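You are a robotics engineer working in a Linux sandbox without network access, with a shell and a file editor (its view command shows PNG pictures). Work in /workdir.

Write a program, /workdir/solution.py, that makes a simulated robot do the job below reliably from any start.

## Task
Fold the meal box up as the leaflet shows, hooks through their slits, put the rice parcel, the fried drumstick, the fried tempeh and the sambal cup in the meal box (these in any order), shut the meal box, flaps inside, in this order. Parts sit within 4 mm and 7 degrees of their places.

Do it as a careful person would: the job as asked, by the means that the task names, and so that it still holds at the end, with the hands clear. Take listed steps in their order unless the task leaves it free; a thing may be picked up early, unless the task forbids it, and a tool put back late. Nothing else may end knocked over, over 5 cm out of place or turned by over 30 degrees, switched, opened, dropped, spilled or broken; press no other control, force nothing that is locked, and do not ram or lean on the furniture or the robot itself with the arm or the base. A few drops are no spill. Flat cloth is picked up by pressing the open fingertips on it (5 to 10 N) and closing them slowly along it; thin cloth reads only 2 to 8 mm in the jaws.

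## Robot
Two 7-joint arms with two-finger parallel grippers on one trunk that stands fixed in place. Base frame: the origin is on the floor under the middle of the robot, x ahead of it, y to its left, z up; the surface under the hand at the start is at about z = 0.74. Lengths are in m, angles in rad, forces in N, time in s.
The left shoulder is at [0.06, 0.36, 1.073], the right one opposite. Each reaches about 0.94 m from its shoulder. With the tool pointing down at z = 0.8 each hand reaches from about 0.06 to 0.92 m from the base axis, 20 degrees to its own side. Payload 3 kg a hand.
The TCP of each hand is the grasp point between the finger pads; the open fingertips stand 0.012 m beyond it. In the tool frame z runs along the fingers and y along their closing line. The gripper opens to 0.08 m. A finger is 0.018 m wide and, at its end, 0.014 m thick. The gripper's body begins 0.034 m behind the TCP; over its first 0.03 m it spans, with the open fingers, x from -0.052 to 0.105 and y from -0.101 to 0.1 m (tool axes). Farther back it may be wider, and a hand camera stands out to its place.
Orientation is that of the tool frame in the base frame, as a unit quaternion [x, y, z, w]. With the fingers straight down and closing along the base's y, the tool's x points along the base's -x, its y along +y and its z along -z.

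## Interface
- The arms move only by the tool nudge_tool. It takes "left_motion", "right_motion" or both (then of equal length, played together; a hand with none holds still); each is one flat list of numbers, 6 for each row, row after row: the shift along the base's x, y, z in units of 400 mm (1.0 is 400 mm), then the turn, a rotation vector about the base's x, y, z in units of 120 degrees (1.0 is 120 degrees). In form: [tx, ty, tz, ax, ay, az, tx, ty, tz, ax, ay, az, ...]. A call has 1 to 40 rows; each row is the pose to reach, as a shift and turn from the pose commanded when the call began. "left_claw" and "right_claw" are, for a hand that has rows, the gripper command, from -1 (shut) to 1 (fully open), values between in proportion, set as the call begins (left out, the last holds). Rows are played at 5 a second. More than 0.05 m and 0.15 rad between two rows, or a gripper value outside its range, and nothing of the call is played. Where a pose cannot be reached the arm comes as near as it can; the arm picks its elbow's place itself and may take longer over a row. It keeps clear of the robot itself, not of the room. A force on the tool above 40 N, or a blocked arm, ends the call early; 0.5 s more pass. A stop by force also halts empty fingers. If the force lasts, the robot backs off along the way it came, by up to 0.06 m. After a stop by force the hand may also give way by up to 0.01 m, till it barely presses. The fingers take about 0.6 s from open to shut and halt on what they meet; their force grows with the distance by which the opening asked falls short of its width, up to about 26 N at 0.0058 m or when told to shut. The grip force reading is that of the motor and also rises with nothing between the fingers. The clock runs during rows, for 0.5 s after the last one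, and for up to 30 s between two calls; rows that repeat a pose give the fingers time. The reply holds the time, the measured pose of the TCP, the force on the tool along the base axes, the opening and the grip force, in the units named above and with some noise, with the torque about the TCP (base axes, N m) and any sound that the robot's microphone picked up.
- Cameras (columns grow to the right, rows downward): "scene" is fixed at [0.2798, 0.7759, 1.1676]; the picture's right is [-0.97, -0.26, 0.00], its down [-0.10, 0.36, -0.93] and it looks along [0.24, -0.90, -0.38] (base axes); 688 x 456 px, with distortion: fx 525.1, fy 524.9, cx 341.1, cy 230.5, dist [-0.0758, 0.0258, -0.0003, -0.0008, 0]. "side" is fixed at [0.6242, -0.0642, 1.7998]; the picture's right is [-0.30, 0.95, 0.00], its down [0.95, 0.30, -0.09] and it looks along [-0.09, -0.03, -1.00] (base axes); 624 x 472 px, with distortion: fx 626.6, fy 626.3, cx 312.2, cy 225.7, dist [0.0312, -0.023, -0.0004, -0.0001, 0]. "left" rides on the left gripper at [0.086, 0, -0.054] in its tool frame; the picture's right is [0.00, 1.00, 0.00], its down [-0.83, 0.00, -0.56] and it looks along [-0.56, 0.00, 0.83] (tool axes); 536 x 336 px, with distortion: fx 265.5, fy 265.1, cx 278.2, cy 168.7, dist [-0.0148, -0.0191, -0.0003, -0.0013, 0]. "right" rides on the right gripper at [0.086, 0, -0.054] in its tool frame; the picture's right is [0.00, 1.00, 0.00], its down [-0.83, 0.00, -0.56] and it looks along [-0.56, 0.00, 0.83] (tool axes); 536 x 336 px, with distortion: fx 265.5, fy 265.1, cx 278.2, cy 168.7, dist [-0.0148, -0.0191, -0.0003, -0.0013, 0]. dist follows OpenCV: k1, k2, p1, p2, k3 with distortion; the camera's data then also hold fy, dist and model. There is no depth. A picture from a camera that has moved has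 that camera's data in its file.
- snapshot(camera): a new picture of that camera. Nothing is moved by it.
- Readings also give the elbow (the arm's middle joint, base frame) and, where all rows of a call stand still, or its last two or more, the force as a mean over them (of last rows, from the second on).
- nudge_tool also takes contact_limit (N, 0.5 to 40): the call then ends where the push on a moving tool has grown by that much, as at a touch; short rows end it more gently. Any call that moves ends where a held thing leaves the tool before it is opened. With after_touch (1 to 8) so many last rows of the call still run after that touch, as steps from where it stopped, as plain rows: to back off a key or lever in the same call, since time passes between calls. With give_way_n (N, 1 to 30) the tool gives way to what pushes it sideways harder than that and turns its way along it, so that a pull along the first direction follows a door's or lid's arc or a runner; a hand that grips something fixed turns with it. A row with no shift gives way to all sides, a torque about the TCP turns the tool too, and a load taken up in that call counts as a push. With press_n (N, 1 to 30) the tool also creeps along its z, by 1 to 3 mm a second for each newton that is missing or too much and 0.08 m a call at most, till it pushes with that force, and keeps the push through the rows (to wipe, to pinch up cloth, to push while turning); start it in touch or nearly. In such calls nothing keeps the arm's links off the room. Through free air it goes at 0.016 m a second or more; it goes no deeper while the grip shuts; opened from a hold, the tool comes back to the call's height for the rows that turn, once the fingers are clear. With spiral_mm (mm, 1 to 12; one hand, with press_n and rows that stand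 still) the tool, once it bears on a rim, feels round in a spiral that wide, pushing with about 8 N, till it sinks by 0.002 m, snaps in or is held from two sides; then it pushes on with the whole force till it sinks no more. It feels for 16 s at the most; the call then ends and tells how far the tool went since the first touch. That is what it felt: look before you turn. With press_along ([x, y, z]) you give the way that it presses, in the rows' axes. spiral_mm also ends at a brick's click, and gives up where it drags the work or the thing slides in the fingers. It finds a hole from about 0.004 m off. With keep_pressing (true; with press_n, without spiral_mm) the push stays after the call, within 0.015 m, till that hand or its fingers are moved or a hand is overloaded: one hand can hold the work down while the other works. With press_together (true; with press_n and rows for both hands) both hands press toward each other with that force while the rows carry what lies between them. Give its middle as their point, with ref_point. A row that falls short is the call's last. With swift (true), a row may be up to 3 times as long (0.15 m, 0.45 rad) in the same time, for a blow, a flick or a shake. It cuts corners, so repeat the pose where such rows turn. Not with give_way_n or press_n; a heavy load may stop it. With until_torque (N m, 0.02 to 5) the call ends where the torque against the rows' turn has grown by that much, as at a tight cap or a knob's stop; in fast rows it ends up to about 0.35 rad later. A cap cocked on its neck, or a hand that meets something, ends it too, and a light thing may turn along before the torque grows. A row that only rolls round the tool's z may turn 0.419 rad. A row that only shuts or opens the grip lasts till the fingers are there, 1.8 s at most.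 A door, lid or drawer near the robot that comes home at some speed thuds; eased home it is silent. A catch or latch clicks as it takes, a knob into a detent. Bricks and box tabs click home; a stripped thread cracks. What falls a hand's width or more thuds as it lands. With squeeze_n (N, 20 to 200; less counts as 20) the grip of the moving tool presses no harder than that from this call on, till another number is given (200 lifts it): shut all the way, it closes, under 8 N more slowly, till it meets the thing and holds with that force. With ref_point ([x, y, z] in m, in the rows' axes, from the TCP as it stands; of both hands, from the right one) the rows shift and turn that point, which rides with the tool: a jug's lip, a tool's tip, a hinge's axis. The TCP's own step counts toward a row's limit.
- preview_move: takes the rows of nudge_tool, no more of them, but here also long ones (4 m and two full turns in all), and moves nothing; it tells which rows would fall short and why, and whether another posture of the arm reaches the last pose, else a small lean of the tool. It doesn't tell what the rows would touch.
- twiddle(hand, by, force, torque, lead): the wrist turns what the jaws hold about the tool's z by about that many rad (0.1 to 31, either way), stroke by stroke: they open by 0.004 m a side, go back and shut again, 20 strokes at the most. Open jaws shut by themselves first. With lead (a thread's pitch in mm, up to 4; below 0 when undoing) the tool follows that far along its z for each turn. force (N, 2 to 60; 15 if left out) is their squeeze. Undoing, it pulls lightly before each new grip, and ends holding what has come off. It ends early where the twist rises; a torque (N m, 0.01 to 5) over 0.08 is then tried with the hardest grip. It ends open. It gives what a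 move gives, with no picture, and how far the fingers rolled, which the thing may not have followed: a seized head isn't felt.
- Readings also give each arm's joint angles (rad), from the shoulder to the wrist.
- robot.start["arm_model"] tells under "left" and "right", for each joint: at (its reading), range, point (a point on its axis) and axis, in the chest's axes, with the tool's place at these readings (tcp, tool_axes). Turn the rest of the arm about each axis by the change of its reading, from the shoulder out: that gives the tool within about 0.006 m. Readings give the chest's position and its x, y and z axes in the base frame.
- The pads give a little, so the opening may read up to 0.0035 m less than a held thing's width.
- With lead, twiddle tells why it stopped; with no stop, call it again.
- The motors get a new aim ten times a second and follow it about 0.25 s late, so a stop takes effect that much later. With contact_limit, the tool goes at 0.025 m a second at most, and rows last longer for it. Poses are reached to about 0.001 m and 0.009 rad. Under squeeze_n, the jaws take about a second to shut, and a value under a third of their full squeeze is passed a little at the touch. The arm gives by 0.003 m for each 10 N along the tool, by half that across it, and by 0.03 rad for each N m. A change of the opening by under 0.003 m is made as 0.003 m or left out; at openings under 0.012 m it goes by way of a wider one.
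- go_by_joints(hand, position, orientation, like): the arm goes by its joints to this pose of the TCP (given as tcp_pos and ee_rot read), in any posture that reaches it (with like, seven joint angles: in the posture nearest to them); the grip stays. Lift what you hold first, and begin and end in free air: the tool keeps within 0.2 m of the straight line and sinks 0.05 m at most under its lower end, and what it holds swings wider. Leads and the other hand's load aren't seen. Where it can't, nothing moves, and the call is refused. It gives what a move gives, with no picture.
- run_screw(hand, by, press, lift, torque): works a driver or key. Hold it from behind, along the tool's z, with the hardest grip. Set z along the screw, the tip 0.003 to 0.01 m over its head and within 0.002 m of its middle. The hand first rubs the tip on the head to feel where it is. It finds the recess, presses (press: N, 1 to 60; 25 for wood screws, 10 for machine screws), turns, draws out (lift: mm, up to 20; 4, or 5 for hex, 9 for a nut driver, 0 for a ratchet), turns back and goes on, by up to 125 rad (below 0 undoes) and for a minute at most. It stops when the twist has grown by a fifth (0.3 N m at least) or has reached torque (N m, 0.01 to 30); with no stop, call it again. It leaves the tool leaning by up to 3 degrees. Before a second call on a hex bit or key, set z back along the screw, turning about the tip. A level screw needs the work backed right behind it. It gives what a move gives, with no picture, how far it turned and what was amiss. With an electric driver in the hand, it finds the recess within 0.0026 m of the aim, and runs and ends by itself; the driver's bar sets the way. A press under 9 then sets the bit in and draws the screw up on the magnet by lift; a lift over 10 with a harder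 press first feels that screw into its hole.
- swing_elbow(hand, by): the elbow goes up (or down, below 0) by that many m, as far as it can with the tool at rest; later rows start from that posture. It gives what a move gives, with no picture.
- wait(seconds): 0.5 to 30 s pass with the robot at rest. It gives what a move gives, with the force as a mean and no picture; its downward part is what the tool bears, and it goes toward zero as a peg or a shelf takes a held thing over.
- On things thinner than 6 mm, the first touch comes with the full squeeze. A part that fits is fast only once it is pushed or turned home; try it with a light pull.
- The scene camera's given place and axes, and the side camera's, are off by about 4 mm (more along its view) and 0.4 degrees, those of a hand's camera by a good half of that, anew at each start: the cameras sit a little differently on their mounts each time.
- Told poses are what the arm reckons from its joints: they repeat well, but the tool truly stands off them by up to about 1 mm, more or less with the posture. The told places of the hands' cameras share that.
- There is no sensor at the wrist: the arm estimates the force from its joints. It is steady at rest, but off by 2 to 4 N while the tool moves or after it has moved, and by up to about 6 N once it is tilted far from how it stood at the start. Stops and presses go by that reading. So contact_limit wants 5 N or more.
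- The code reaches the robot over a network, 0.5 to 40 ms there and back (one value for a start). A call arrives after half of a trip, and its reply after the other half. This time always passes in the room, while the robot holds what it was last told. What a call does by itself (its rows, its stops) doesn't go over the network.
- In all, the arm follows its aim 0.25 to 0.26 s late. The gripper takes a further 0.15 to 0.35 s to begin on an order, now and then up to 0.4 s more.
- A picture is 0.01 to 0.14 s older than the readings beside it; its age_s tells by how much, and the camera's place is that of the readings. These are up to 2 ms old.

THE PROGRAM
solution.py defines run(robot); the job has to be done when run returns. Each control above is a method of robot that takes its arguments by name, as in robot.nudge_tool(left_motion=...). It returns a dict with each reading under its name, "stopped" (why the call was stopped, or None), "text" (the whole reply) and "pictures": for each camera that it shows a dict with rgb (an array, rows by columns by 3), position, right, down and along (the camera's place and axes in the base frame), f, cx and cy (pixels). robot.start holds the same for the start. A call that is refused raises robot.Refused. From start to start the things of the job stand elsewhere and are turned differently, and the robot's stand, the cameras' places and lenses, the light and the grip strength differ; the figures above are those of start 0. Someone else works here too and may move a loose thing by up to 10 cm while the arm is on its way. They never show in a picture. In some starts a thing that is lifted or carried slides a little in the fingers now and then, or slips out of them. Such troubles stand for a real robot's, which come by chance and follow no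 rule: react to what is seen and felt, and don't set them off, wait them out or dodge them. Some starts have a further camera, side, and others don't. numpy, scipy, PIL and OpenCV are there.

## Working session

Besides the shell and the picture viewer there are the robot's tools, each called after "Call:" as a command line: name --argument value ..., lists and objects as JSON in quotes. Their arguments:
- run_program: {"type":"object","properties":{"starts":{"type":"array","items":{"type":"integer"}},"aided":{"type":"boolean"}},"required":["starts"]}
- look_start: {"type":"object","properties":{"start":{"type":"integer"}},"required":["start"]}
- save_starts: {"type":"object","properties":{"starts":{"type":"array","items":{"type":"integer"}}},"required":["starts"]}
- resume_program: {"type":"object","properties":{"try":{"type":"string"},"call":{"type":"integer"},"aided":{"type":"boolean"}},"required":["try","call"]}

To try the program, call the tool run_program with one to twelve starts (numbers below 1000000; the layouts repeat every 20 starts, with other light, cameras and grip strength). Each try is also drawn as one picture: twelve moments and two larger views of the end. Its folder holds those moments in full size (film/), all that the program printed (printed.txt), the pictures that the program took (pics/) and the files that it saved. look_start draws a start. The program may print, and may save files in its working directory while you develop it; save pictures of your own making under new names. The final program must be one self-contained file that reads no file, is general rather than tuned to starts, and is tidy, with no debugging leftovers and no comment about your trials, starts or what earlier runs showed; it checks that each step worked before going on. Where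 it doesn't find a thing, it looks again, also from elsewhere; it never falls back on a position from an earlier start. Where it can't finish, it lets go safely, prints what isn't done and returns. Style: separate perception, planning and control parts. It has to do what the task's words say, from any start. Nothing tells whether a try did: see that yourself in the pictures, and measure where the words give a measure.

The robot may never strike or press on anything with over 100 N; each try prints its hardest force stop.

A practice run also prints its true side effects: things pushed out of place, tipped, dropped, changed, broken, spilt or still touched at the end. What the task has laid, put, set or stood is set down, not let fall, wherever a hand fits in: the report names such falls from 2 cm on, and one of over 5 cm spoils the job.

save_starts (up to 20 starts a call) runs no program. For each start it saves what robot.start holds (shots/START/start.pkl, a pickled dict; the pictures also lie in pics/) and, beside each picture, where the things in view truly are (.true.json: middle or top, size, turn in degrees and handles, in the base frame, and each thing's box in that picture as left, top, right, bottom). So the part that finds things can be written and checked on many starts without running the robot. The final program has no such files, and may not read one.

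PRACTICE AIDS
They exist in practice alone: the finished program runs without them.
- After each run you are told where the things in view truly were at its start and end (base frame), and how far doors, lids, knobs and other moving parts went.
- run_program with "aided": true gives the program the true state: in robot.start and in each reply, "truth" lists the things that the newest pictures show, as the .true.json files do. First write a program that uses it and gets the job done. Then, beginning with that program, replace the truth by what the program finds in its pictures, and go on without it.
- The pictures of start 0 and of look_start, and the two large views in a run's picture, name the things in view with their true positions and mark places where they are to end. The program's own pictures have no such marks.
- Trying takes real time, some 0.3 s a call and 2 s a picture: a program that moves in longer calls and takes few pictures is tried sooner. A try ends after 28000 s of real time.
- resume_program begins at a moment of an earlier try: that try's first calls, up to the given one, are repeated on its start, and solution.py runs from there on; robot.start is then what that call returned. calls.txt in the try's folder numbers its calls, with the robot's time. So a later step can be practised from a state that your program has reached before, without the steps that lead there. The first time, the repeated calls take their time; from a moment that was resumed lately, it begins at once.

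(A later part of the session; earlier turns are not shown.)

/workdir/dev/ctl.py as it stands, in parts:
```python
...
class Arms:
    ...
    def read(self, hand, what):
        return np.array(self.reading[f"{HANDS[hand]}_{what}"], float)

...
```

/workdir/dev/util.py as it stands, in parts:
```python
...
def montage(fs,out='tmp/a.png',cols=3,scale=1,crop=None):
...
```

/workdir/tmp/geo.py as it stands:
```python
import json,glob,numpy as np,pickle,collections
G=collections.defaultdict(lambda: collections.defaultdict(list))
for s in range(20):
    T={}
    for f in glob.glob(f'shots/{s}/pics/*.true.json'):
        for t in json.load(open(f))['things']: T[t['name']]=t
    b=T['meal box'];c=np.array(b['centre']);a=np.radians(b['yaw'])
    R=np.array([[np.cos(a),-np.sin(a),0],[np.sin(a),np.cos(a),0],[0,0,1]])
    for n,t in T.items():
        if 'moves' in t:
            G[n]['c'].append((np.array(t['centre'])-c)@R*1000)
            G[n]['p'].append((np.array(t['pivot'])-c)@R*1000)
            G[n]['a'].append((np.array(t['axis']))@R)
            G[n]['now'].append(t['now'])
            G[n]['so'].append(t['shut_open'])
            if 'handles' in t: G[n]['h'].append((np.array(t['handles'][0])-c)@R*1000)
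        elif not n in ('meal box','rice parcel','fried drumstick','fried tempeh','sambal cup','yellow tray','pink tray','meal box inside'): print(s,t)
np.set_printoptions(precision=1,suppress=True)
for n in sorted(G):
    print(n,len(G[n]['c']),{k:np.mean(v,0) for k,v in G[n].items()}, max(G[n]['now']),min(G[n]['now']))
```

```bash
cd /workdir/dev && cat ctl.py job.py
```

```text
# ======================================================================================
# Control
# ======================================================================================

class Setback(Exception):
    """A move was cut short, or a check showed that a step has not worked."""


class Arms:
    """Plays waypoints, given in a movable work frame, on both arms."""

    def __init__(self, robot):
        self.robot = robot
        self.frame = Pose((0, 0, TABLE))
        self.reading = robot.wait(seconds=0.5)
        self.commanded = {hand: self.measured(hand) for hand in HANDS}
        self.clicks = 0

    def read(self, hand, what):
        return np.array(self.reading[f"{HANDS[hand]}_{what}"], float)

    def measured(self, hand):
        return Pose(1000 * self.read(hand, "tcp_pos"), Rotation.from_quat(self.read(hand, "ee_rot")).as_matrix())

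    def pose(self, hand):
        return self.frame.inverse() @ self.measured(hand)

    def aim(self, hand):
        return (self.frame.inverse() @ self.commanded[hand]).at(FAST)

    def gap(self, hand):
        return 1000 * float(self.read(hand, "finger_gap"))

    def wait(self, seconds):
        self.reading = self.robot.wait(seconds=float(np.clip(seconds, 0.5, 30)))

    def go(self, hand, *way, gap=None, **options):
        self.move({hand: way}, {} if gap is None else {hand: gap}, **options)

    def move(self, ways, gaps=None, **options):
        """Move the hands together along their waypoints, with their openings set at the outset."""
        gaps = gaps or {}
        paths = {hand: interpolate(hand, self.commanded[hand], [self.frame @ pose for pose in way])
                 for hand, way in ways.items()}
        count = max(map(len, paths.values()))
        paths = {hand: path + path[-1:] * (count - len(path)) for hand, path in paths.items()}
        for first in range(0, count, 40):
            self.play({hand: path[first:first + 40] for hand, path in paths.items()}, gaps, options)

    def play(self, paths, gaps, options):
        call = dict(options)
        for hand, path in paths.items():
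            origin, rows = self.commanded[hand], []
            for pose in path:
                rows += list((pose.p - origin.p) / 400)
                rows += list(Rotation.from_matrix(pose.R @ origin.R.T).as_rotvec() / np.radians(120))
            call[f"{HANDS[hand]}_motion"] = [float(value) for value in rows]
            if hand in gaps:
                call[f"{HANDS[hand]}_claw"] = float(np.clip(gaps[hand] / 40 - 1, -1, 1))
        try:
            self.reading = self.robot.nudge_tool(**call)
        except self.robot.Refused as refusal:
            raise Setback(f"a move was refused: {refusal}")
        self.clicks += self.reading["text"].count("click")
        trace_text(self)  #DEV
        if self.reading["stopped"]:
            self.commanded = {hand: self.measured(hand) for hand in HANDS}
            raise Setback(f"a move was stopped: {self.reading['stopped']}")
        self.commanded.update({hand: path[-1] for hand, path in paths.items()})
        trace_reply(self)  #DEV
        short = [hand for hand in paths if f"{HANDS[hand]} hand out of reach" in self.reading["text"]]
        if short:
            log('SHORT', [(h, self.aim(h).p, self.pose(h).p, self.reading[HANDS[h] + '_joint angles']) for h in short])  #DEV
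            self.commanded.update({hand: self.measured(hand) for hand in short})
            raise Setback("an arm fell short of its pose")

    def settle(self, hand):
        """In free air: bring the elbow back over the arm, where it keeps clear of the other arm."""
        pose = self.commanded[hand]
        reach = -hand * np.radians(bearing(hand, pose.p))
        joints = self.read(hand, "joint angles")
        if abs(joints[0] - reach) > 0.7:
            like = [reach - 0.2, joints[1], 0.2, joints[3], 0, joints[5], joints[6]]
            try:
                self.reading = self.robot.go_by_joints(
                    hand=HANDS[hand], position=(pose.p / 1000).tolist(),
                    orientation=Rotation.from_matrix(pose.R).as_quat().tolist(), like=[float(q) for q in like])
            except self.robot.Refused:
                log('gbj refused')  #DEV
                pass
            st(self, f'settled {np.round(joints,2).tolist()} -> {self.reading[HANDS[hand] + "_joint angles"]}', hand, -hand)  #DEV
        if np.linalg.norm(self.measured(hand).p - pose.p) > 1.5:
            self.commanded[hand] = self.measured(hand)

class Job:
    def __init__(self, robot):
        self.robot = robot
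        self.arms = Arms(robot)
        self.holder = None

    def over(self, hand, pose, height=110):
        """Waypoints that take a hand up, across and down to pose."""
        return [self.arms.aim(hand).lifted_to(height), pose.lifted_to(height), pose.at(150)]

    def withdraw(self, *hands, height=200):
        if self.holder and self.holder[0] in hands:
            self.holder = None
        self.arms.move({hand: [self.arms.aim(hand).lifted_to(height - 90), lookout(hand, height)] for hand in hands})
        for hand in hands:
            self.arms.settle(hand)

    def hold(self, hand, y):
        """Pin the blank to the table with the open fingers of one hand."""
        if self.holder == (hand, y):
            return
        if self.holder:
            self.withdraw(-hand)
        pose = Pose((55 * hand, y, TIP + CARD), hand_axes(outward(hand), 4))
        self.arms.go(hand, *self.over(hand, pose.shifted(z=5), 25 if self.holder else 110),
                     pose.shifted(z=-8.5).at(12), gap=80)
        self.holder = (hand, y)
        st(self.arms, 'hold', hand)  #DEV
        self.look(-hand)

    def feel_card(self, hand, crease):
        """Touch the card near its edge; returns how much higher the table is than the arm reckons."""
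        out = crease.length - 5
        self.arms.go(hand, *self.over(hand, crease.edge(out, 5), 40), crease.edge(out, 0).at(8), gap=0)
        rise = self.arms.pose(hand).p[2] - crease.edge(out, CARD).p[2]
        self.arms.go(hand, crease.edge(out, 3.5).at(30), crease.edge(out + 9, 3.5).at(50))
        return rise

    def catch_edge(self, hand, crease, up):
        """Press the fingers against a panel's cut edge; returns the radius that keeps up this pressure."""
        start, end, aim = crease.length + 4, crease.length - 4, up
        for _ in range(4):
            self.arms.go(hand, crease.edge(start, up + 2).at(100), crease.edge(start, up).at(5),
                         crease.edge(start - 3, aim).at(8), crease.edge(end, aim).at(8))
            offset = self.arms.pose(hand).p - crease.edge(0, up).p
            met = offset @ crease.frame.R[:, 0]
            st(self.arms, f'caught up {up:.1f} aim {aim:.1f} du {met - crease.length:.1f}', hand)  #DEV
            if offset[2] < 0.45 and met > end + 1:
                return met - 3.5
            aim -= np.clip(offset[2], 0.2, 0.8)
        raise Setback("the fingers do not catch the edge of the card")

    def prise(self, hand, crease, up, angle):
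        """Lift a panel by friction on its cut edge."""
        radius = self.catch_edge(hand, crease, up)
        return [crease.edge(radius * cos(a), radius * sin(a) + up).at(25) for a in steps(0, angle, 7)[1:]]

    def loosen_wall(self, hand, crease):
        """Bend a wall up so that it springs back to where a finger fits under it."""
        way = self.prise(hand, crease, self.feel_card(hand, crease) + 0.4, 42)
        self.arms.go(hand, *way)
        st(self.arms, 'prised', hand)  #DEV
        assert np.linalg.norm(self.arms.pose(hand).p - self.arms.aim(hand).p) > 1.8  #DEV
        self.arms.go(hand, crease.edge(64, 36).at(100))
        st(self.arms, 'loose', hand)  #DEV

    def fold_side(self, hand):
        """Fold a side wall almost flat onto the floor, so that it springs back to upright."""
        self.hold(-hand, 40)
        crease = Crease(("side", hand), 0)
        self.loosen_wall(hand, crease)
        way = [crease.edge(63, 3)] + [crease.edge(58 * cos(a), 58 * sin(a) - 11) for a in steps(14, 90, 11)]
        way += [crease.on_face(46, a) for a in (105, 120, 135, 150, 160, 164, TOP - 1, TOP)]
        self.arms.go(hand, *[pose.at(100) for pose in way])
        st(self.arms, 'top', hand)  #DEV
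        self.arms.wait(DWELL)
        self.arms.go(hand, *[crease.on_face(46, a).at(100) for a in (150, 130, 110, 90, 75)], crease.edge(14, 75))
        st(self.arms, 'off', hand)  #DEV

    def fold_hook(self, hand, end):
        self.hold(-hand, 0)
        crease = Crease(("hook", hand, end), 76 * end, 18)
        self.rise = self.feel_card(hand, crease)
        shift = self.catch_edge(hand, crease, self.rise + 0.4) + 3.5 - crease.length
        way = [crease.edge(8 * cos(a) + shift, 8 * sin(a) + self.rise).at(10) for a in (15, 30, 45, 60)]
        way += [crease.edge(8 * cos(a) + shift, 8 * sin(a) + self.rise + 1, 18 * (180 - a) / 120).at(12)
                for a in (75, 90, 105, 120, 135, 150, 160, 168, 176)]
        self.arms.go(hand, *way)
        st(self.arms, 'hook', hand)  #DEV
        self.arms.go(hand, crease.edge(-6, 25, 0).at(60))
        st(self.arms, 'off', hand)  #DEV

    def bend_back_tab(self, hand):
        self.hold(-hand, 56)
        crease = Crease(("tab", hand, BACK), 88)
        self.arms.go(hand, *self.over(hand, crease.edge(45, 5), 40), gap=0)
        way = self.prise(hand, crease, self.rise + 0.4, 84)
        self.arms.go(hand, *way, *[crease.on_face(30, a).at(60) for a in (100, 112, 120, 125)])
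        st(self.arms, 'tab', hand)  #DEV
        self.arms.go(hand, *[crease.on_face(30, a) for a in (110, 90, 70, 55)], crease.edge(42, 42).at(100))
        st(self.arms, 'off', hand)  #DEV

    def break_crease(self, hand, name, place, lean=15):
        """Start the fold of a flap of the lid, which hangs over the table's edge."""
        self.hold(-hand, 56)
        crease = Crease(name, place, lean)
        self.arms.go(hand, *self.over(hand, crease.edge(crease.length + 12, -8), 90), gap=0)
        radius, rim = crease.length - 3, 9 * sin(lean)
        way = [crease.edge(radius * cos(a) + rim, radius * sin(a) - 8).at(12) for a in steps(0, 72, 8)]
        self.arms.go(hand, way[0])
        st(self.arms, f'{name} met', hand)  #DEV
        self.arms.go(hand, *way[1:])
        st(self.arms, 'top', hand)  #DEV
        self.arms.go(hand, crease.edge(crease.length + 10, radius - 8).at(60))
        st(self.arms, 'off', hand)  #DEV

    def press_home(self, hand, pose_at):
        """Push a tab deeper, a millimetre at a time, till its hook clicks."""
        for deeper in range(1, 6):
            st(self.arms, f'deeper {deeper - 1}', hand, -hand)  #DEV
            if self.arms.clicks:
                break
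            self.arms.go(hand, pose_at(deeper).at(20))
        assert self.arms.clicks  #DEV
        return self.arms.clicks > 0

    def close_front_corner(self, hand, first):
        self.hold(-hand, 56)
        slack = 0.3 if first else 3
        if first:
            self.arms.go(hand, Pose((120, -110, 130), hand_axes(90)))
            self.loosen_wall(hand, Crease(("wall", FRONT), 40 * hand, 0, 1))
            crease = Crease(("wall", FRONT), 87.3 * hand, -10, 1)
            way = [crease.edge(62, 36).at(60), crease.edge(62, 3).at(100)]
            way += [crease.edge(58 * cos(a) + 1, 58 * sin(a) - 11).at(100) for a in steps(14, 88, 11)]
            self.arms.go(hand, *way, gap=60)
            st(self.arms, 'raised', hand)  #DEV
        else:
            self.arms.go(hand, *self.over(hand, corner_pose(hand, 0, slack).shifted(y=-12)), gap=60)
        self.arms.clicks = 0
        self.arms.go(hand, *[corner_pose(hand, a, slack).at(40) for a in (0, 15, 30, 45, 60, 70, 78, 84, 90)])
        self.press_home(hand, lambda deeper: corner_pose(hand, 90, slack, deeper))
        self.arms.go(hand, corner_pose(hand, 90, slack).shifted(15 * hand, -15).at(50))
        st(self.arms, 'released', hand)  #DEV

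    def close_first_back_corner(self, hand):
        """Roll the box onto its back wall with one hand, and press the far tab home with the other."""
        grip = tipping_pose(hand, 0)
        self.arms.go(hand, grip.lifted_to(130), grip.shifted(z=35), grip.at(50), gap=30)
        self.arms.go(hand, gap=0)
        st(self.arms, f'pinched {self.arms.gap(hand)}', hand)  #DEV
        self.arms.go(hand, *[tipping_pose(hand, a).at(100) for a in steps(0, 90, 6)])
        self.snap(-hand)
        st(self.arms, 'tipped', hand)  #DEV
        self.arms.go(-hand, *self.over(-hand, tipped_tab_pose(-hand, -35)), gap=80)
        self.arms.clicks = 0
        self.arms.go(-hand, tipped_tab_pose(-hand, 0).at(30))
        self.press_home(-hand, lambda deeper: tipped_tab_pose(-hand, deeper))
        self.arms.go(-hand, tipped_tab_pose(-hand, -35).at(100), lookout(-hand, 260))
        self.snap(-hand)
        self.arms.go(hand, *[tipping_pose(hand, a).at(100) for a in steps(90, 0, 6)])
        st(self.arms, 'untipped', hand)  #DEV
        self.arms.go(hand, gap=20)
        self.arms.go(hand, grip.shifted(y=-15, z=30).at(100), grip.shifted(80 * hand, -15, 60), lookout(hand, 260))
        self.arms.settle(hand)

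    def grip_front_wall(self, hand):
        pose = Pose((45 * hand, -58, 54), hand_axes(outward(hand), 12))
        self.arms.go(hand, pose.shifted(110 * hand, -15, 70), pose.shifted(0, -15, 50), pose.shifted(z=25), pose.at(100), gap=30)
        self.arms.go(hand, gap=0)
        st(self.arms, f'gripped {self.arms.gap(hand)}', hand)  #DEV

    def release_front_wall(self, hand):
        self.arms.go(hand, gap=20)
        pose = self.arms.aim(hand)
        self.arms.go(hand, pose.shifted(z=25).at(100), pose.shifted(0, -15, 50), pose.shifted(110 * hand, -15, 70),
                     lookout(hand, 260))

    def close_upright_tab(self, hand, end):
        self.arms.go(hand, *self.over(hand, upright_tab_pose(hand, end, -35)), gap=20)
        self.arms.clicks = 0
        self.arms.go(hand, upright_tab_pose(hand, end, 0).at(30))
        self.press_home(hand, lambda deeper: upright_tab_pose(hand, end, deeper))
        self.arms.go(hand, upright_tab_pose(hand, end, -40).at(100), lookout(hand, 260))

    def turn_box(self, hand):
        """Turn the box round by a side wall, so that the forearms need not pass over its lid."""
        grip = Pose((87.5 * hand, -25, 57), hand_axes(-90))
        self.arms.go(hand, grip.shifted(80 * hand, -15, 100), grip.shifted(z=30), grip.at(80), gap=20)
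        self.arms.go(hand, gap=0)
        st(self.arms, f'pinched {self.arms.gap(hand)}', hand)  #DEV
        way = [flat_pose(0, 0, 2, a * hand) @ grip for a in steps(0, 180, 8)]
        self.arms.go(hand, *way, way[-1].shifted(z=-2))
        self.arms.frame = self.arms.frame @ flat_pose(0, 0, 0, 180)
        st(self.arms, 'turned', hand)  #DEV
        self.arms.go(hand, gap=20)
        self.arms.go(hand, grip.shifted(z=30).at(100), grip.shifted(0, -15, 60), Pose((-200 * hand, -40, 160), grip.R))

    def crease_tuck_flap(self, hand):
        side = -hand
        grip = tuck_grip_pose(side, 0, 0)
        self.arms.go(hand, grip.shifted(z=50), grip.at(100), gap=30)
        self.arms.go(hand, gap=0)
        st(self.arms, f'pinched {self.arms.gap(hand)}', hand)  #DEV
        way = [tuck_grip_pose(side, 0, a) for a in steps(0, 90, 8)]
        self.arms.go(hand, *way)
        st(self.arms, 'rolled', hand); js(self.arms)  #DEV
        self.arms.go(hand, *way[:5:-1], tuck_grip_pose(side, 0, 40))
        self.arms.go(hand, gap=30)
        self.arms.go(hand, self.arms.aim(hand) @ Pose((0, 0, -45)), lookout(side, 260))
        st(self.arms, 'off', hand)  #DEV
        self.arms.settle(hand)

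    def lower_wings(self, lid):
        """Squeeze both wings in, and swing the lid down till they are between the side walls."""
        def both(*stages, speed, **options):
            self.arms.move({hand: [wing_pose(-hand, *stage).at(speed) for stage in stages] for hand in HANDS}, **options)
            st(self.arms, f'wings {vec(*stages[-1])} {self.arms.gap(1):.1f} {self.arms.gap(-1):.1f}', 1, -1)  #DEV
        both((lid, -45, 4, 20), (lid, -25, 4, 20), speed=FAST, gaps={LEFT: 19, RIGHT: 19})
        both((lid, -16, 4, 20), (lid, -11, 10, 20), (lid, -4, 13, 20), (lid, 1, 13, 20), (lid, 6, 15, 20), speed=20)
        both(*[(lid + (38 - lid) * t, 6, 15 - 2.5 * t, 20 + 19 * t) for t in steps(0, 1, 0.25)], speed=50)
        both(*[(angle, 6, 12.5, 39) for angle in steps(44, 56, 6)], speed=40)
        both(*[(angle, 6, 12.5, 39) for angle in steps(56, 68, 6)], speed=40)
        self.snap('scene')  #DEV
        both((68, -3, 12.5, 39), (68, -40, 12.5, 39), speed=50)

    def bend_lid(self, hand):
        way = [lid_push_pose(-hand, lid, 106).at(70) for lid in steps(-6, 66, 7)]
        self.arms.go(hand, way[0].shifted(z=65), *way, gap=0)
        st(self.arms, 'lid bent', hand)  #DEV
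        self.arms.go(hand, *[pose.at(150) for pose in way[:3:-1]], way[4].shifted(z=65), lookout(-hand, 260))

    def back_box(self, hand):
        side = -hand
        pose = backing_pose(side, 12)
        self.arms.go(hand, pose.shifted(190 * side, 0, 130), pose.shifted(150 * side, 0, 40), pose,
                     backing_pose(side, 0).at(30), gap=0)
        st(self.arms, 'backing', hand); js(self.arms)  #DEV

    def stop_backing(self, hand):
        side = -hand
        pose = backing_pose(side, 12)
        self.arms.go(hand, pose.at(60), pose.shifted(150 * side, 0, 40), pose.shifted(190 * side, 0, 130))

    def tuck_in(self, hand):
        side = -hand
        start = tucking_pose(side, 45, 40)
        self.arms.go(hand, *self.over(hand, start, 190), gap=34)
        self.arms.go(hand, *[tucking_pose(side, lid, 40).at(60) for lid in steps(45, 70, 5)])
        st(self.arms, 'on lid', hand)  #DEV
        self.back_box(-hand)
        self.arms.go(hand, *[tucking_pose(side, 70, tuck).at(30) for tuck in steps(40, 102, 8)])
        st(self.arms, 'flap in', hand)  #DEV
        self.snap('scene')  #DEV
        self.arms.go(hand, tucking_pose(side, 79, 102).at(30), tucking_pose(side, 81, 102, 15).shifted(y=-5).at(30))
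        st(self.arms, 'entered', hand)  #DEV
        self.stop_backing(-hand)
        st(self.arms, 'unbacked', hand)  #DEV
        self.arms.go(hand, *[tucking_pose(side, lid, 102, -3).at(30) for lid in (80, 85, 88)])
        st(self.arms, '88', hand)  #DEV
        for lid in (89, 90, 91):
            self.arms.go(hand, tucking_pose(side, lid, 102, -3).at(10))
            st(self.arms, f'{lid}', hand)  #DEV
```

```bash
cd /workdir/dev && cat dbg.py mk.py x1.py x2.py x3.py x4.py; echo -----; cat x5.py; echo ----; cat util.py sub.py L
```

```text
np.set_printoptions(precision=1, suppress=True, linewidth=200)
LOG=open('log.txt','w')
def log(*a):
    print(*a,file=LOG); LOG.flush()
SH={'meal box':'box','left wall':'LW','right wall':'RW','front wall':'FW','back wall':'BW','lid':'LID','tuck flap':'TF','left lid wing':'LWG','right lid wing':'RWG'}
for a in('front','back'):
    for b in('left','right'):
        SH[f'{a} {b} corner tab']=(a[0]+b[0]).upper()+'T'; SH[f'{a} {b} hook']=(a[0]+b[0]).upper()+'H'
def truth(r): return {SH.get(t['name'].replace('meal box ',''),t['name']):t for t in r.get('truth',[])}
SEEN={}
JL=open('joints.txt','w')
SL=open('state.txt','w')
def pz(P): return (P.p.tolist(),P.R.tolist())
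def restore(J):
    A=J.arms; mk=lambda t:Pose(t[0],np.array(t[1]))
    A.commanded={h:mk(t) for h,t in RESUME['cmd'].items()}; A.frame=mk(RESUME['frame'])
def trace_reply(A):
    print(repr(dict(t=A.reading['time'],cmd={h:pz(p) for h,p in A.commanded.items()},frame=pz(A.frame))),file=SL); SL.flush()
def trace_text(A):
    print(A.reading['time'],*[A.reading[n+k] for n in HANDS.values() for k in('_joint angles','_elbow')],file=JL); JL.flush()
    for l in A.reading['text'].split('\n'):
        if (not l.startswith(('time','left','right','chest')) or ':' not in l or ' hand ' in l) and 'stops so far' not in l: log('   !!',l[:150])
def st(A,tag,*hs):
    T=truth(A.reading); b=T.get('box')
    new={k:T[k]['now'] for k in sorted(T) if abs(T[k].get('now',0)-SEEN.get(k,0))>0.7}
    log(tag,A.reading['time'],*[f"{HANDS[h][0]}{A.pose(h).p-A.aim(h).p} F{(A.read(h,'contact_force')@A.frame.R).round()}" for h in hs],
        f"| {A.frame.inverse().apply(1000*vec(*b['centre'])).round()} {wrap(b['yaw']-A.frame.yaw):.0f} t{b['tilt']}" if b else '',' '.join(f"{k}={v:g}" for k,v in new.items()))
    SEEN.update(new)
def js(A): log([(A.reading[n+'_joint angles'],A.reading[n+'_elbow']) for n in HANDS.values()])
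#!/usr/bin/env python3
"""mk.py files... : concatenates into solution.py, adds which_start(robot) for experiments"""
import sys,glob,json,re
F={}
for f in glob.glob('/workdir/shots/*/pics/000_scene.json'):
    F[int(f.split('/')[-3])]=json.load(open(f))['position']
src=''.join(open('/workdir/dev/'+f).read()+'\n' for f in sys.argv[1:] if '@' not in f)
for f in sys.argv[1:]:
    if '@' in f:   # run@time : restores commanded poses, prints the call to resume at
        r,t=f.split('@'); t=float(t); d=glob.glob(f'/workdir/runs/{r}*')[0]
        S=[s for s in map(eval,open(d+'/state.txt')) if s['t']<=t+.06][-1]; src+=f'\nRESUME={S!r}\n'
        print('resume',d,[l for l in open(d+'/calls.txt') if l[0].isdigit() and float(l.split()[1])<=t+.06][-1])
if 'which_start' in src:
    src+=f"\n_FP={F}\ndef which_start(robot):\n    p=robot.start['pictures']['scene']['position']\n    return min(_FP,key=lambda k:np.linalg.norm(p-_FP[k]))\n"
compile(src,'solution.py','exec')
open('/workdir/solution.py','w').write(src)
def snap(self,*cams):
    for c in cams: r=self.robot.snapshot(camera=HANDS.get(c,c))
    return r
def look(self,*cams):
    T=truth(self.snap(*cams)); b=T['box']; yaw=b['yaw']
    ax=[heading(T[k]['axis'])-o for k,o in(('LW',90),('RW',-90),('FW',180),('BW',0),('LID',0)) if k in T]
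    if ax: yaw+=wrap(ax[0]-yaw)*0.8
    self.arms.frame=flat_pose(b['centre'][0]*1000,b['centre'][1]*1000,740,yaw)
    self.arms.reading['truth']=list(T.values()); st(self.arms,f'look {self.arms.frame.p} {yaw:.1f}')
Job.snap=snap; Job.look=look
def drag(J,X,Y):
    A=J.arms
    for k in range(4):
        F=A.frame; dy=wrap(90-F.yaw)
        if np.hypot(F.p[0]-X,F.p[1]-Y)<6 and abs(dy)<3: break
        h=1 if F.p[1]+Y>0 else -1
        mid=F@Pose((0,30,0),hand_axes(90+dy/2))
        g=Pose((0,30,5),hand_axes(90 if abs(wrist_turn(h,mid))<90 else 270))
        A.go(h,*J.over(h,g.shifted(z=14)),g.at(12),gap=80); st(A,'press',h)
        way=[(F.inverse()@flat_pose(*(F.p+(vec(X,Y,740)-F.p)*t),F.yaw+dy*t)@g).at(40) for t in np.linspace(0,1,int(abs(dy)/5)+2)[1:]]
        A.go(h,*way); st(A,'dragged',h)
        J.withdraw(1,-1,height=260); J.look(1,-1)
def run(robot):
    global TOP,DWELL
    k=which_start(robot); TOP,DWELL={0:(168,0.8),1:(166,1),10:(169,0.5)}[k]
    J=Job(robot); A=J.arms; J.look('scene')
    A.frame=flat_pose(*A.frame.p,90); J.withdraw(1,-1,height=260); J.look(1,-1)
    drag(J,*{0:(505,0),1:(490,-70),10:(550,-80)}[k])
    def see(h): J.withdraw(h); J.look(h)
    for h in (1,-1): J.fold_side(h); see(h)
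    for h in (-1,1):
        for e in (-1,1): J.fold_hook(h,e)
        see(h); J.break_crease(h,('wing',h),{0:190,1:175,10:170}[k]); J.bend_back_tab(h); see(h)
    J.break_crease(1,'tuck',40); see(1)
    J.close_front_corner(1,True); see(1)
    J.close_front_corner(-1,False); J.withdraw(1,-1); J.look(1,-1)
    h=1 if k==0 else -1
    J.close_first_back_corner(h); J.look(-h,h)
    J.grip_front_wall(-h); J.look(h); J.close_upright_tab(h,BACK); J.look(h)
    J.lay_lid_back(h,-48); J.release_front_wall(-h); J.look(1); J.look(-1); J.look('scene')
def js(A): log([(A.reading[n+'_joint angles'],A.reading[n+'_elbow']) for n in HANDS.values()])
def run(robot):
    J=Job(robot); A=J.arms; A.frame=flat_pose(512,0,740,89.5)
    A.commanded[-1]=A.frame@A.aim(-1).shifted(-.3,.3,-8.8); A.commanded[1]=A.frame@A.aim(1).shifted(.2,-.6,-.5); J.holder=(-1,56); J.rise=.3
    def see(h): J.withdraw(h); J.look(h); js(A)
    J.close_front_corner(1,True); see(1)
    J.close_front_corner(-1,False); J.withdraw(1,-1); J.look(1,-1)
    h=1
    J.close_first_back_corner(h); J.look(-h,h); js(A)
    J.grip_front_wall(-h); J.look(h); J.close_upright_tab(h,BACK); J.look(h)
    J.release_front_wall(-h); J.look(1); J.look(-1); J.look('scene')
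def thing(J,name,cam='scene'):
    t=truth(J.snap(cam))[name]; P=flat_pose(*(1000*vec(*t['centre'])),t['yaw']); Q=J.arms.frame.inverse()@P
    log('   ',name,Q.p,round(Q.yaw),t.get('tilt')); return Q
def food(A):
    for k,t in truth(A.reading).items():
        if k.split()[0] in('rice','fried','sambal'):
            Q=A.frame.inverse()@flat_pose(*(1000*vec(*t['centre'])),t['yaw'])
            if abs(Q.p[0])<100: log('     ',k,Q.p,round(Q.yaw),t.get('tilt'))
def tips(x,y,z,psi=0): return Pose((x,y,z+TIP),hand_axes(-90+psi))
def put(J,h,name,width,off,zt,x,y,psi=0,sym=2,squeeze=6,rot=0):
    A=J.arms; Q=thing(J,name)
    A.go(h,Pose((Q.p[0]+h*40,Q.p[1],200),hand_axes(outward(-h),30)),gap=80); Q=thing(J,name,h)
    c=[flat_pose(Q.p[0],Q.p[1],4,Q.yaw+rot+k*360/sym)@tips(0,off,zt) for k in range(sym)]
    g=min(c,key=lambda g:abs(wrist_turn(h,A.frame@g))); log('wrist',wrist_turn(h,A.frame@g))
    A.go(h,g.shifted(z=200),g.shifted(z=60),gap=min(80,width+20)); J.snap(h); A.go(h,g.at(80))
    A.wait(.5); f0=A.read(h,'contact_force')
    A.go(h,gap=width-squeeze); log('grip',A.gap(h),A.read(h,'grasp_force'))
    A.go(h,g.shifted(z=100).at(100)); A.wait(.5); log('lift',A.gap(h),A.read(h,'grasp_force'),A.read(h,'contact_force')-f0); thing(J,name,h)
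    p=tips(x,y,max(13.5,zt+2),psi)
    A.go(h,Pose((-h*230,0,120),p.R),p.shifted(z=95)); J.snap(h); A.go(h,p.at(50)); st(A,'down',h); food(A)
    A.go(h,gap=width+4); A.go(h,p.shifted(z=60).at(80)); st(A,'up',h); food(A)
def shove(J,h,a,b):
    A=J.arms; A.go(h,tips(*a,73),gap=0); A.go(h,tips(*a,14).at(80),tips(*b,14).at(20)); st(A,'shoved',h)
    A.go(h,tips(*b,14).shifted(*(vec(*a)-b)*.1),tips(*b,73).at(80)); food(A)
def leave(J,h):
    A=J.arms; A.go(h,tips(-h*210,-10,150),lookout(-h,260)); A.settle(h); J.look(h); food(A)
def run(robot):
    J=Job(robot); A=J.arms; restore(J)
    A.go(-1,lookout(-1,260).shifted(-160)); J.turn_box(1); leave(J,1); A.go(1,lookout(-1,260).shifted(-160))
    put(J,-1,'rice parcel',56,-12,12,29,3,squeeze=56); shove(J,-1,(-20,3),(7,3)); leave(J,-1); A.go(-1,lookout(1,260).shifted(160))
    put(J,1,'fried drumstick',42,8,10,-36,5,sym=1,squeeze=42); shove(J,1,(6,3),(-22,3)); leave(J,1)
    put(J,1,'fried tempeh',34,0,8,-12,-28,rot=90,squeeze=34); shove(J,1,(-8,-47),(-8,-10)) if 0 else 0; leave(J,1); A.go(1,lookout(-1,260).shifted(-160))
    put(J,-1,'sambal cup',43,0,12,60,-130,sym=6,squeeze=43); leave(J,-1)
def away(J):
    J.arms.move({h:[J.arms.aim(h).lifted_to(170),lookout(-h,260)] for h in HANDS})
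    for h in HANDS: J.arms.settle(h)
    J.look(1,-1)
def run(robot):
    J=Job(robot); A=J.arms; restore(J); J.snap('scene')
    J.lower_wings(31.5); away(J); J.look('scene'); assert SEEN['LID']>45
    J.tuck_in(-1); away(J); A.wait(5); J.look('scene')
-----
def run(robot):
    J=Job(robot); A=J.arms; restore(J); J.snap('scene')
    def both(*stages,speed=30):
        A.move({hand: [wing_pose(-hand, *stage).at(speed) for stage in stages] for hand in HANDS})
        T=truth(A.reading); log(stages[-1],[(k,T[k]['now']) for k in('LID','LWG','RWG') if k in T])
    for o,n in((-22,6),(-20,6),(-18,6),(-16,7.7),(-14,9.4),(-11,12),(-8,12.5),(-4,13.3),(0,14)):
        both((31.5,o,n,0))
        if o in(-18,-14): J.snap(1,-1,'scene')
----
import json,glob,numpy as np,cv2,os,sys
from PIL import Image
def load(f):
    d=json.load(open(f[:-4]+'.json')); d={k:(np.array(v,float) if isinstance(v,list) else v) for k,v in d.items()}
    d['rgb']=np.array(Image.open(f).convert('RGB')); return d
def project(p,P):
    P=np.asarray(P,float)-p['position']
    z=P@p['along']; x=P@p['right']/z; y=P@p['down']/z
    k1,k2,p1,p2,k3=p.get('dist',np.zeros(5)); r2=x*x+y*y; k=1+k1*r2+k2*r2**2+k3*r2**3
    u=x*k+2*p1*x*y+p2*(r2+2*x*x); v=y*k+p1*(r2+2*y*y)+2*p2*x*y
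    bad=(z<=0.005)|(r2>2.2)
    return np.stack([np.where(bad,-1e4,u*p['f']+p['cx']),np.where(bad,-1e4,v*p.get('fy',p['f'])+p['cy'])],-1)
def montage(fs,out='tmp/a.png',cols=3,scale=1,crop=None):
    ims=[np.array(Image.open(f).convert('RGB')) if isinstance(f,str) else f for f in fs]
    if crop: ims=[i[crop[1]:crop[3],crop[0]:crop[2]] for i in ims]
    ims=[cv2.resize(i,None,fx=scale,fy=scale,interpolation=cv2.INTER_CUBIC if scale>=1 else cv2.INTER_AREA) for i in ims]
    h=max(i.shape[0] for i in ims);w=max(i.shape[1] for i in ims);cols=min(cols,len(ims))
    M=np.zeros((h*((len(ims)+cols-1)//cols),w*cols,3),np.uint8)
    for k,i in enumerate(ims):
        if isinstance(fs[k],str): cv2.putText(i,os.path.basename(fs[k])[:-4],(3,14),0,0.5,(255,255,0),1)
        M[h*(k//cols):h*(k//cols)+i.shape[0],w*(k%cols):w*(k%cols)+i.shape[1]]=i
    Image.fromarray(M).save(out)
def lastrun(k=1): return sorted(glob.glob('/workdir/runs/*'),key=lambda f:int(os.path.basename(f).split('_')[0]))[-k]
def sub(f,a,b):
    f='/workdir/dev/'+f; s=open(f).read(); assert a in s,(f,a); open(f,'w').write(s.replace(a,b))
#!/bin/bash
date; for d in $(ls -d /workdir/runs/* | tail -${1:-1}); do echo == $d; cat $d/log.txt; done
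```

```bash
cd /workdir && cat dev/clear.py | head -120; cat runs/033_start0/log.txt | tail -30; ls runs/033_start0 runs/033_start0/pics
```

```text
"""hand/panel clearances"""
import numpy as np
from scipy.spatial import ConvexHull
exec(open('/workdir/dev/geo.py').read()+open('/workdir/dev/plan.py').read())
def slab(rows): return np.array([(x,y,12-h) for h,x0,x1,y0,y1 in rows for x in(x0,x1) for y in(y0,y1)],float)
def hand_parts(gap):
    g=gap/2; P={}
    for s in(1,-1):
        P[f'tip{s}']=slab([(0,-9,9,s*g,s*(g+14)),(18,-9,9,s*g,s*(g+16))])
        P[f'fin{s}']=slab([(18,-10.5,10.5,s*g,s*(g+17)),(33,-10.5,10.5,s*g,s*(g+26)),(46,-10.5,10.5,s*g,s*(g+26))])
    P['palm']=slab([(45.5,-16,16,-95,95),(52,-19.5,19.5,-98,98),(60,-21,21,-101,101),(100,-29,29,-101,101),(115,-31,31,-85,85)])
    P['bulge']=slab([(57.5,-52.5,0,-16,16),(92,-52.5,0,-16,16)])
    P['cam']=slab([(59,84,94,-13,13),(76,70,107,-13,13),(92,78,100,-13,13)])
    P['rod']=slab([(66,78,86,-7,7),(80,10,86,-7,7),(100,10,30,-7,7)])
    P['link7']=np.array([(44*cos(a),44*sin(a),12-h) for a in range(0,360,30) for h in(112,210)])
    return P
def panel_pts(angles,step=2):
    out={}
    for n,T in panel_poses(angles).items():
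        o=PANELS[n].outline; lo,hi=o.min(0),o.max(0)
        g=np.array([(x,y) for x in np.arange(lo[0],hi[0],step) for y in np.arange(lo[1],hi[1],step) if cv2.pointPolygonTest(o.astype('f4'),(x,y),False)>=0]+[a+(b-a)*t for a,b in zip(o,np.roll(o,1,0)) for t in np.linspace(0,1,80)])
        out[n]=T.apply(np.c_[g,np.full(len(g),.75)])
    return out
def dist(hull,pts):
    e=ConvexHull(hull).equations; return (pts@e[:,:3].T+e[:,3]).max(1).min()
def check(tag,pose,gap,angles,box=Pose(),other=None,lim=6):
    r=[]; PP=panel_pts(angles)
    for k,h in hand_parts(gap).items():
        h=pose.apply(h)
        if not k.startswith(('tip','fin')) and h[:,2].min()<42: r.append(f'{k}-z {h[:,2].min():.0f}')
        for n,p in PP.items():
            d=dist(h,box.apply(p))-.75
            if d<lim: r.append(f'{k}-{n} {d:.1f}')
        if other:
            for k2,h2 in hand_parts(other[1]).items():
                h2=other[0].apply(h2); d=dist((h[:,None]-h2[None]).reshape(-1,3),np.zeros((1,3)))
                if d<lim+4: r.append(f'{k}-OTHER{k2} {d:.1f}')
    print(tag,'; '.join(r))
wings [ 31.5 -25.    4.   20. ] 18.7 19.1 457.9 l[ 0.   0.  -0.2] F[-2.  1. -1.] r[ 0.6 -0.3  0.3] F[ 0. -3. -2.] | [0. 0. 1.] -0 t0 BLH=88.4 BLT=88 BRT=88.2 FLT=88 FRT=90.1 LID=32.5 LW=91.2 LWG=33.2 RW=89.6 RWG=33.3
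wings [31.5  6.  15.  20. ] 19.1 19.1 460.6 l[-0.1  0.1  0.2] F[-3.  0. -0.] r[ 0.4 -0.1  0.4] F[ 1. -2. -1.] | [0. 0. 1.] 1 t0 LID=31.1 LWG=107.5 RWG=108.8 TF=34.5
wings [38.   6.  12.5 39. ] 19.1 19.1 462.1 l[0.3 0.4 0.6] F[-2.  0. -1.] r[1.5 0.6 0.1] F[ 2. -2.  0.] | [-0. -1.  1.] 1 t0 LID=37.4 LWG=111.4 RWG=109.6
wings [56.   6.  12.5 39. ] 19.1 19.1 464.6 l[-0.6  0.2  0.5] F[-3.  1.  0.] r[0.4 0.  0.4] F[ 2. -2. -1.] | [-0. -3.  1.] 1 t0 LID=54.8 LWG=109.3 RWG=113.8
wings [68.   6.  12.5 39. ] 19.1 19.1 466.1 l[-0.6  0.6  0.3] F[-1. -0.  0.] r[0.3 0.7 0.1] F[ 3. -2. -2.] | [-0. -4.  1.] 1 t0 LID=66.9 LWG=107.8
wings [ 68.  -40.   12.5  39. ] 18.7 19.1 467.7 l[0.6 0.3 0.1] F[ 0.  1. -1.] r[ 0.1  0.6 -0.3] F[ 1. -2. -0.] | [-0. -4.  1.] -0 t0 LID=34.5 LWG=61.8 RWG=64.4
look [516.   5. 740.] -89.5 470.0 | [0. 0. 1.] -0 t0 
look [516.   5. 740.] -89.5 470.0 | [0. 0. 1.] -0 t0 
runs/033_start0:
calls.txt
film
film.png
joints.txt
log.txt
pics
printed.txt
solution.py
state.txt

runs/033_start0/pics:
315_scene.json
315_scene.png
321_scene.json
321_scene.png
324_left.json
324_left.png
325_right.json
325_right.png
326_scene.json
326_scene.png
```

```bash
cd /workdir && python3 -c "
exec(open('dev/util.py').read())
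d='runs/033_start0/pics/'
montage([d+'321_scene.png',d+'326_scene.png',d+'324_left.png',d+'325_right.png'],cols=2)"
```

```text
(no output)
```

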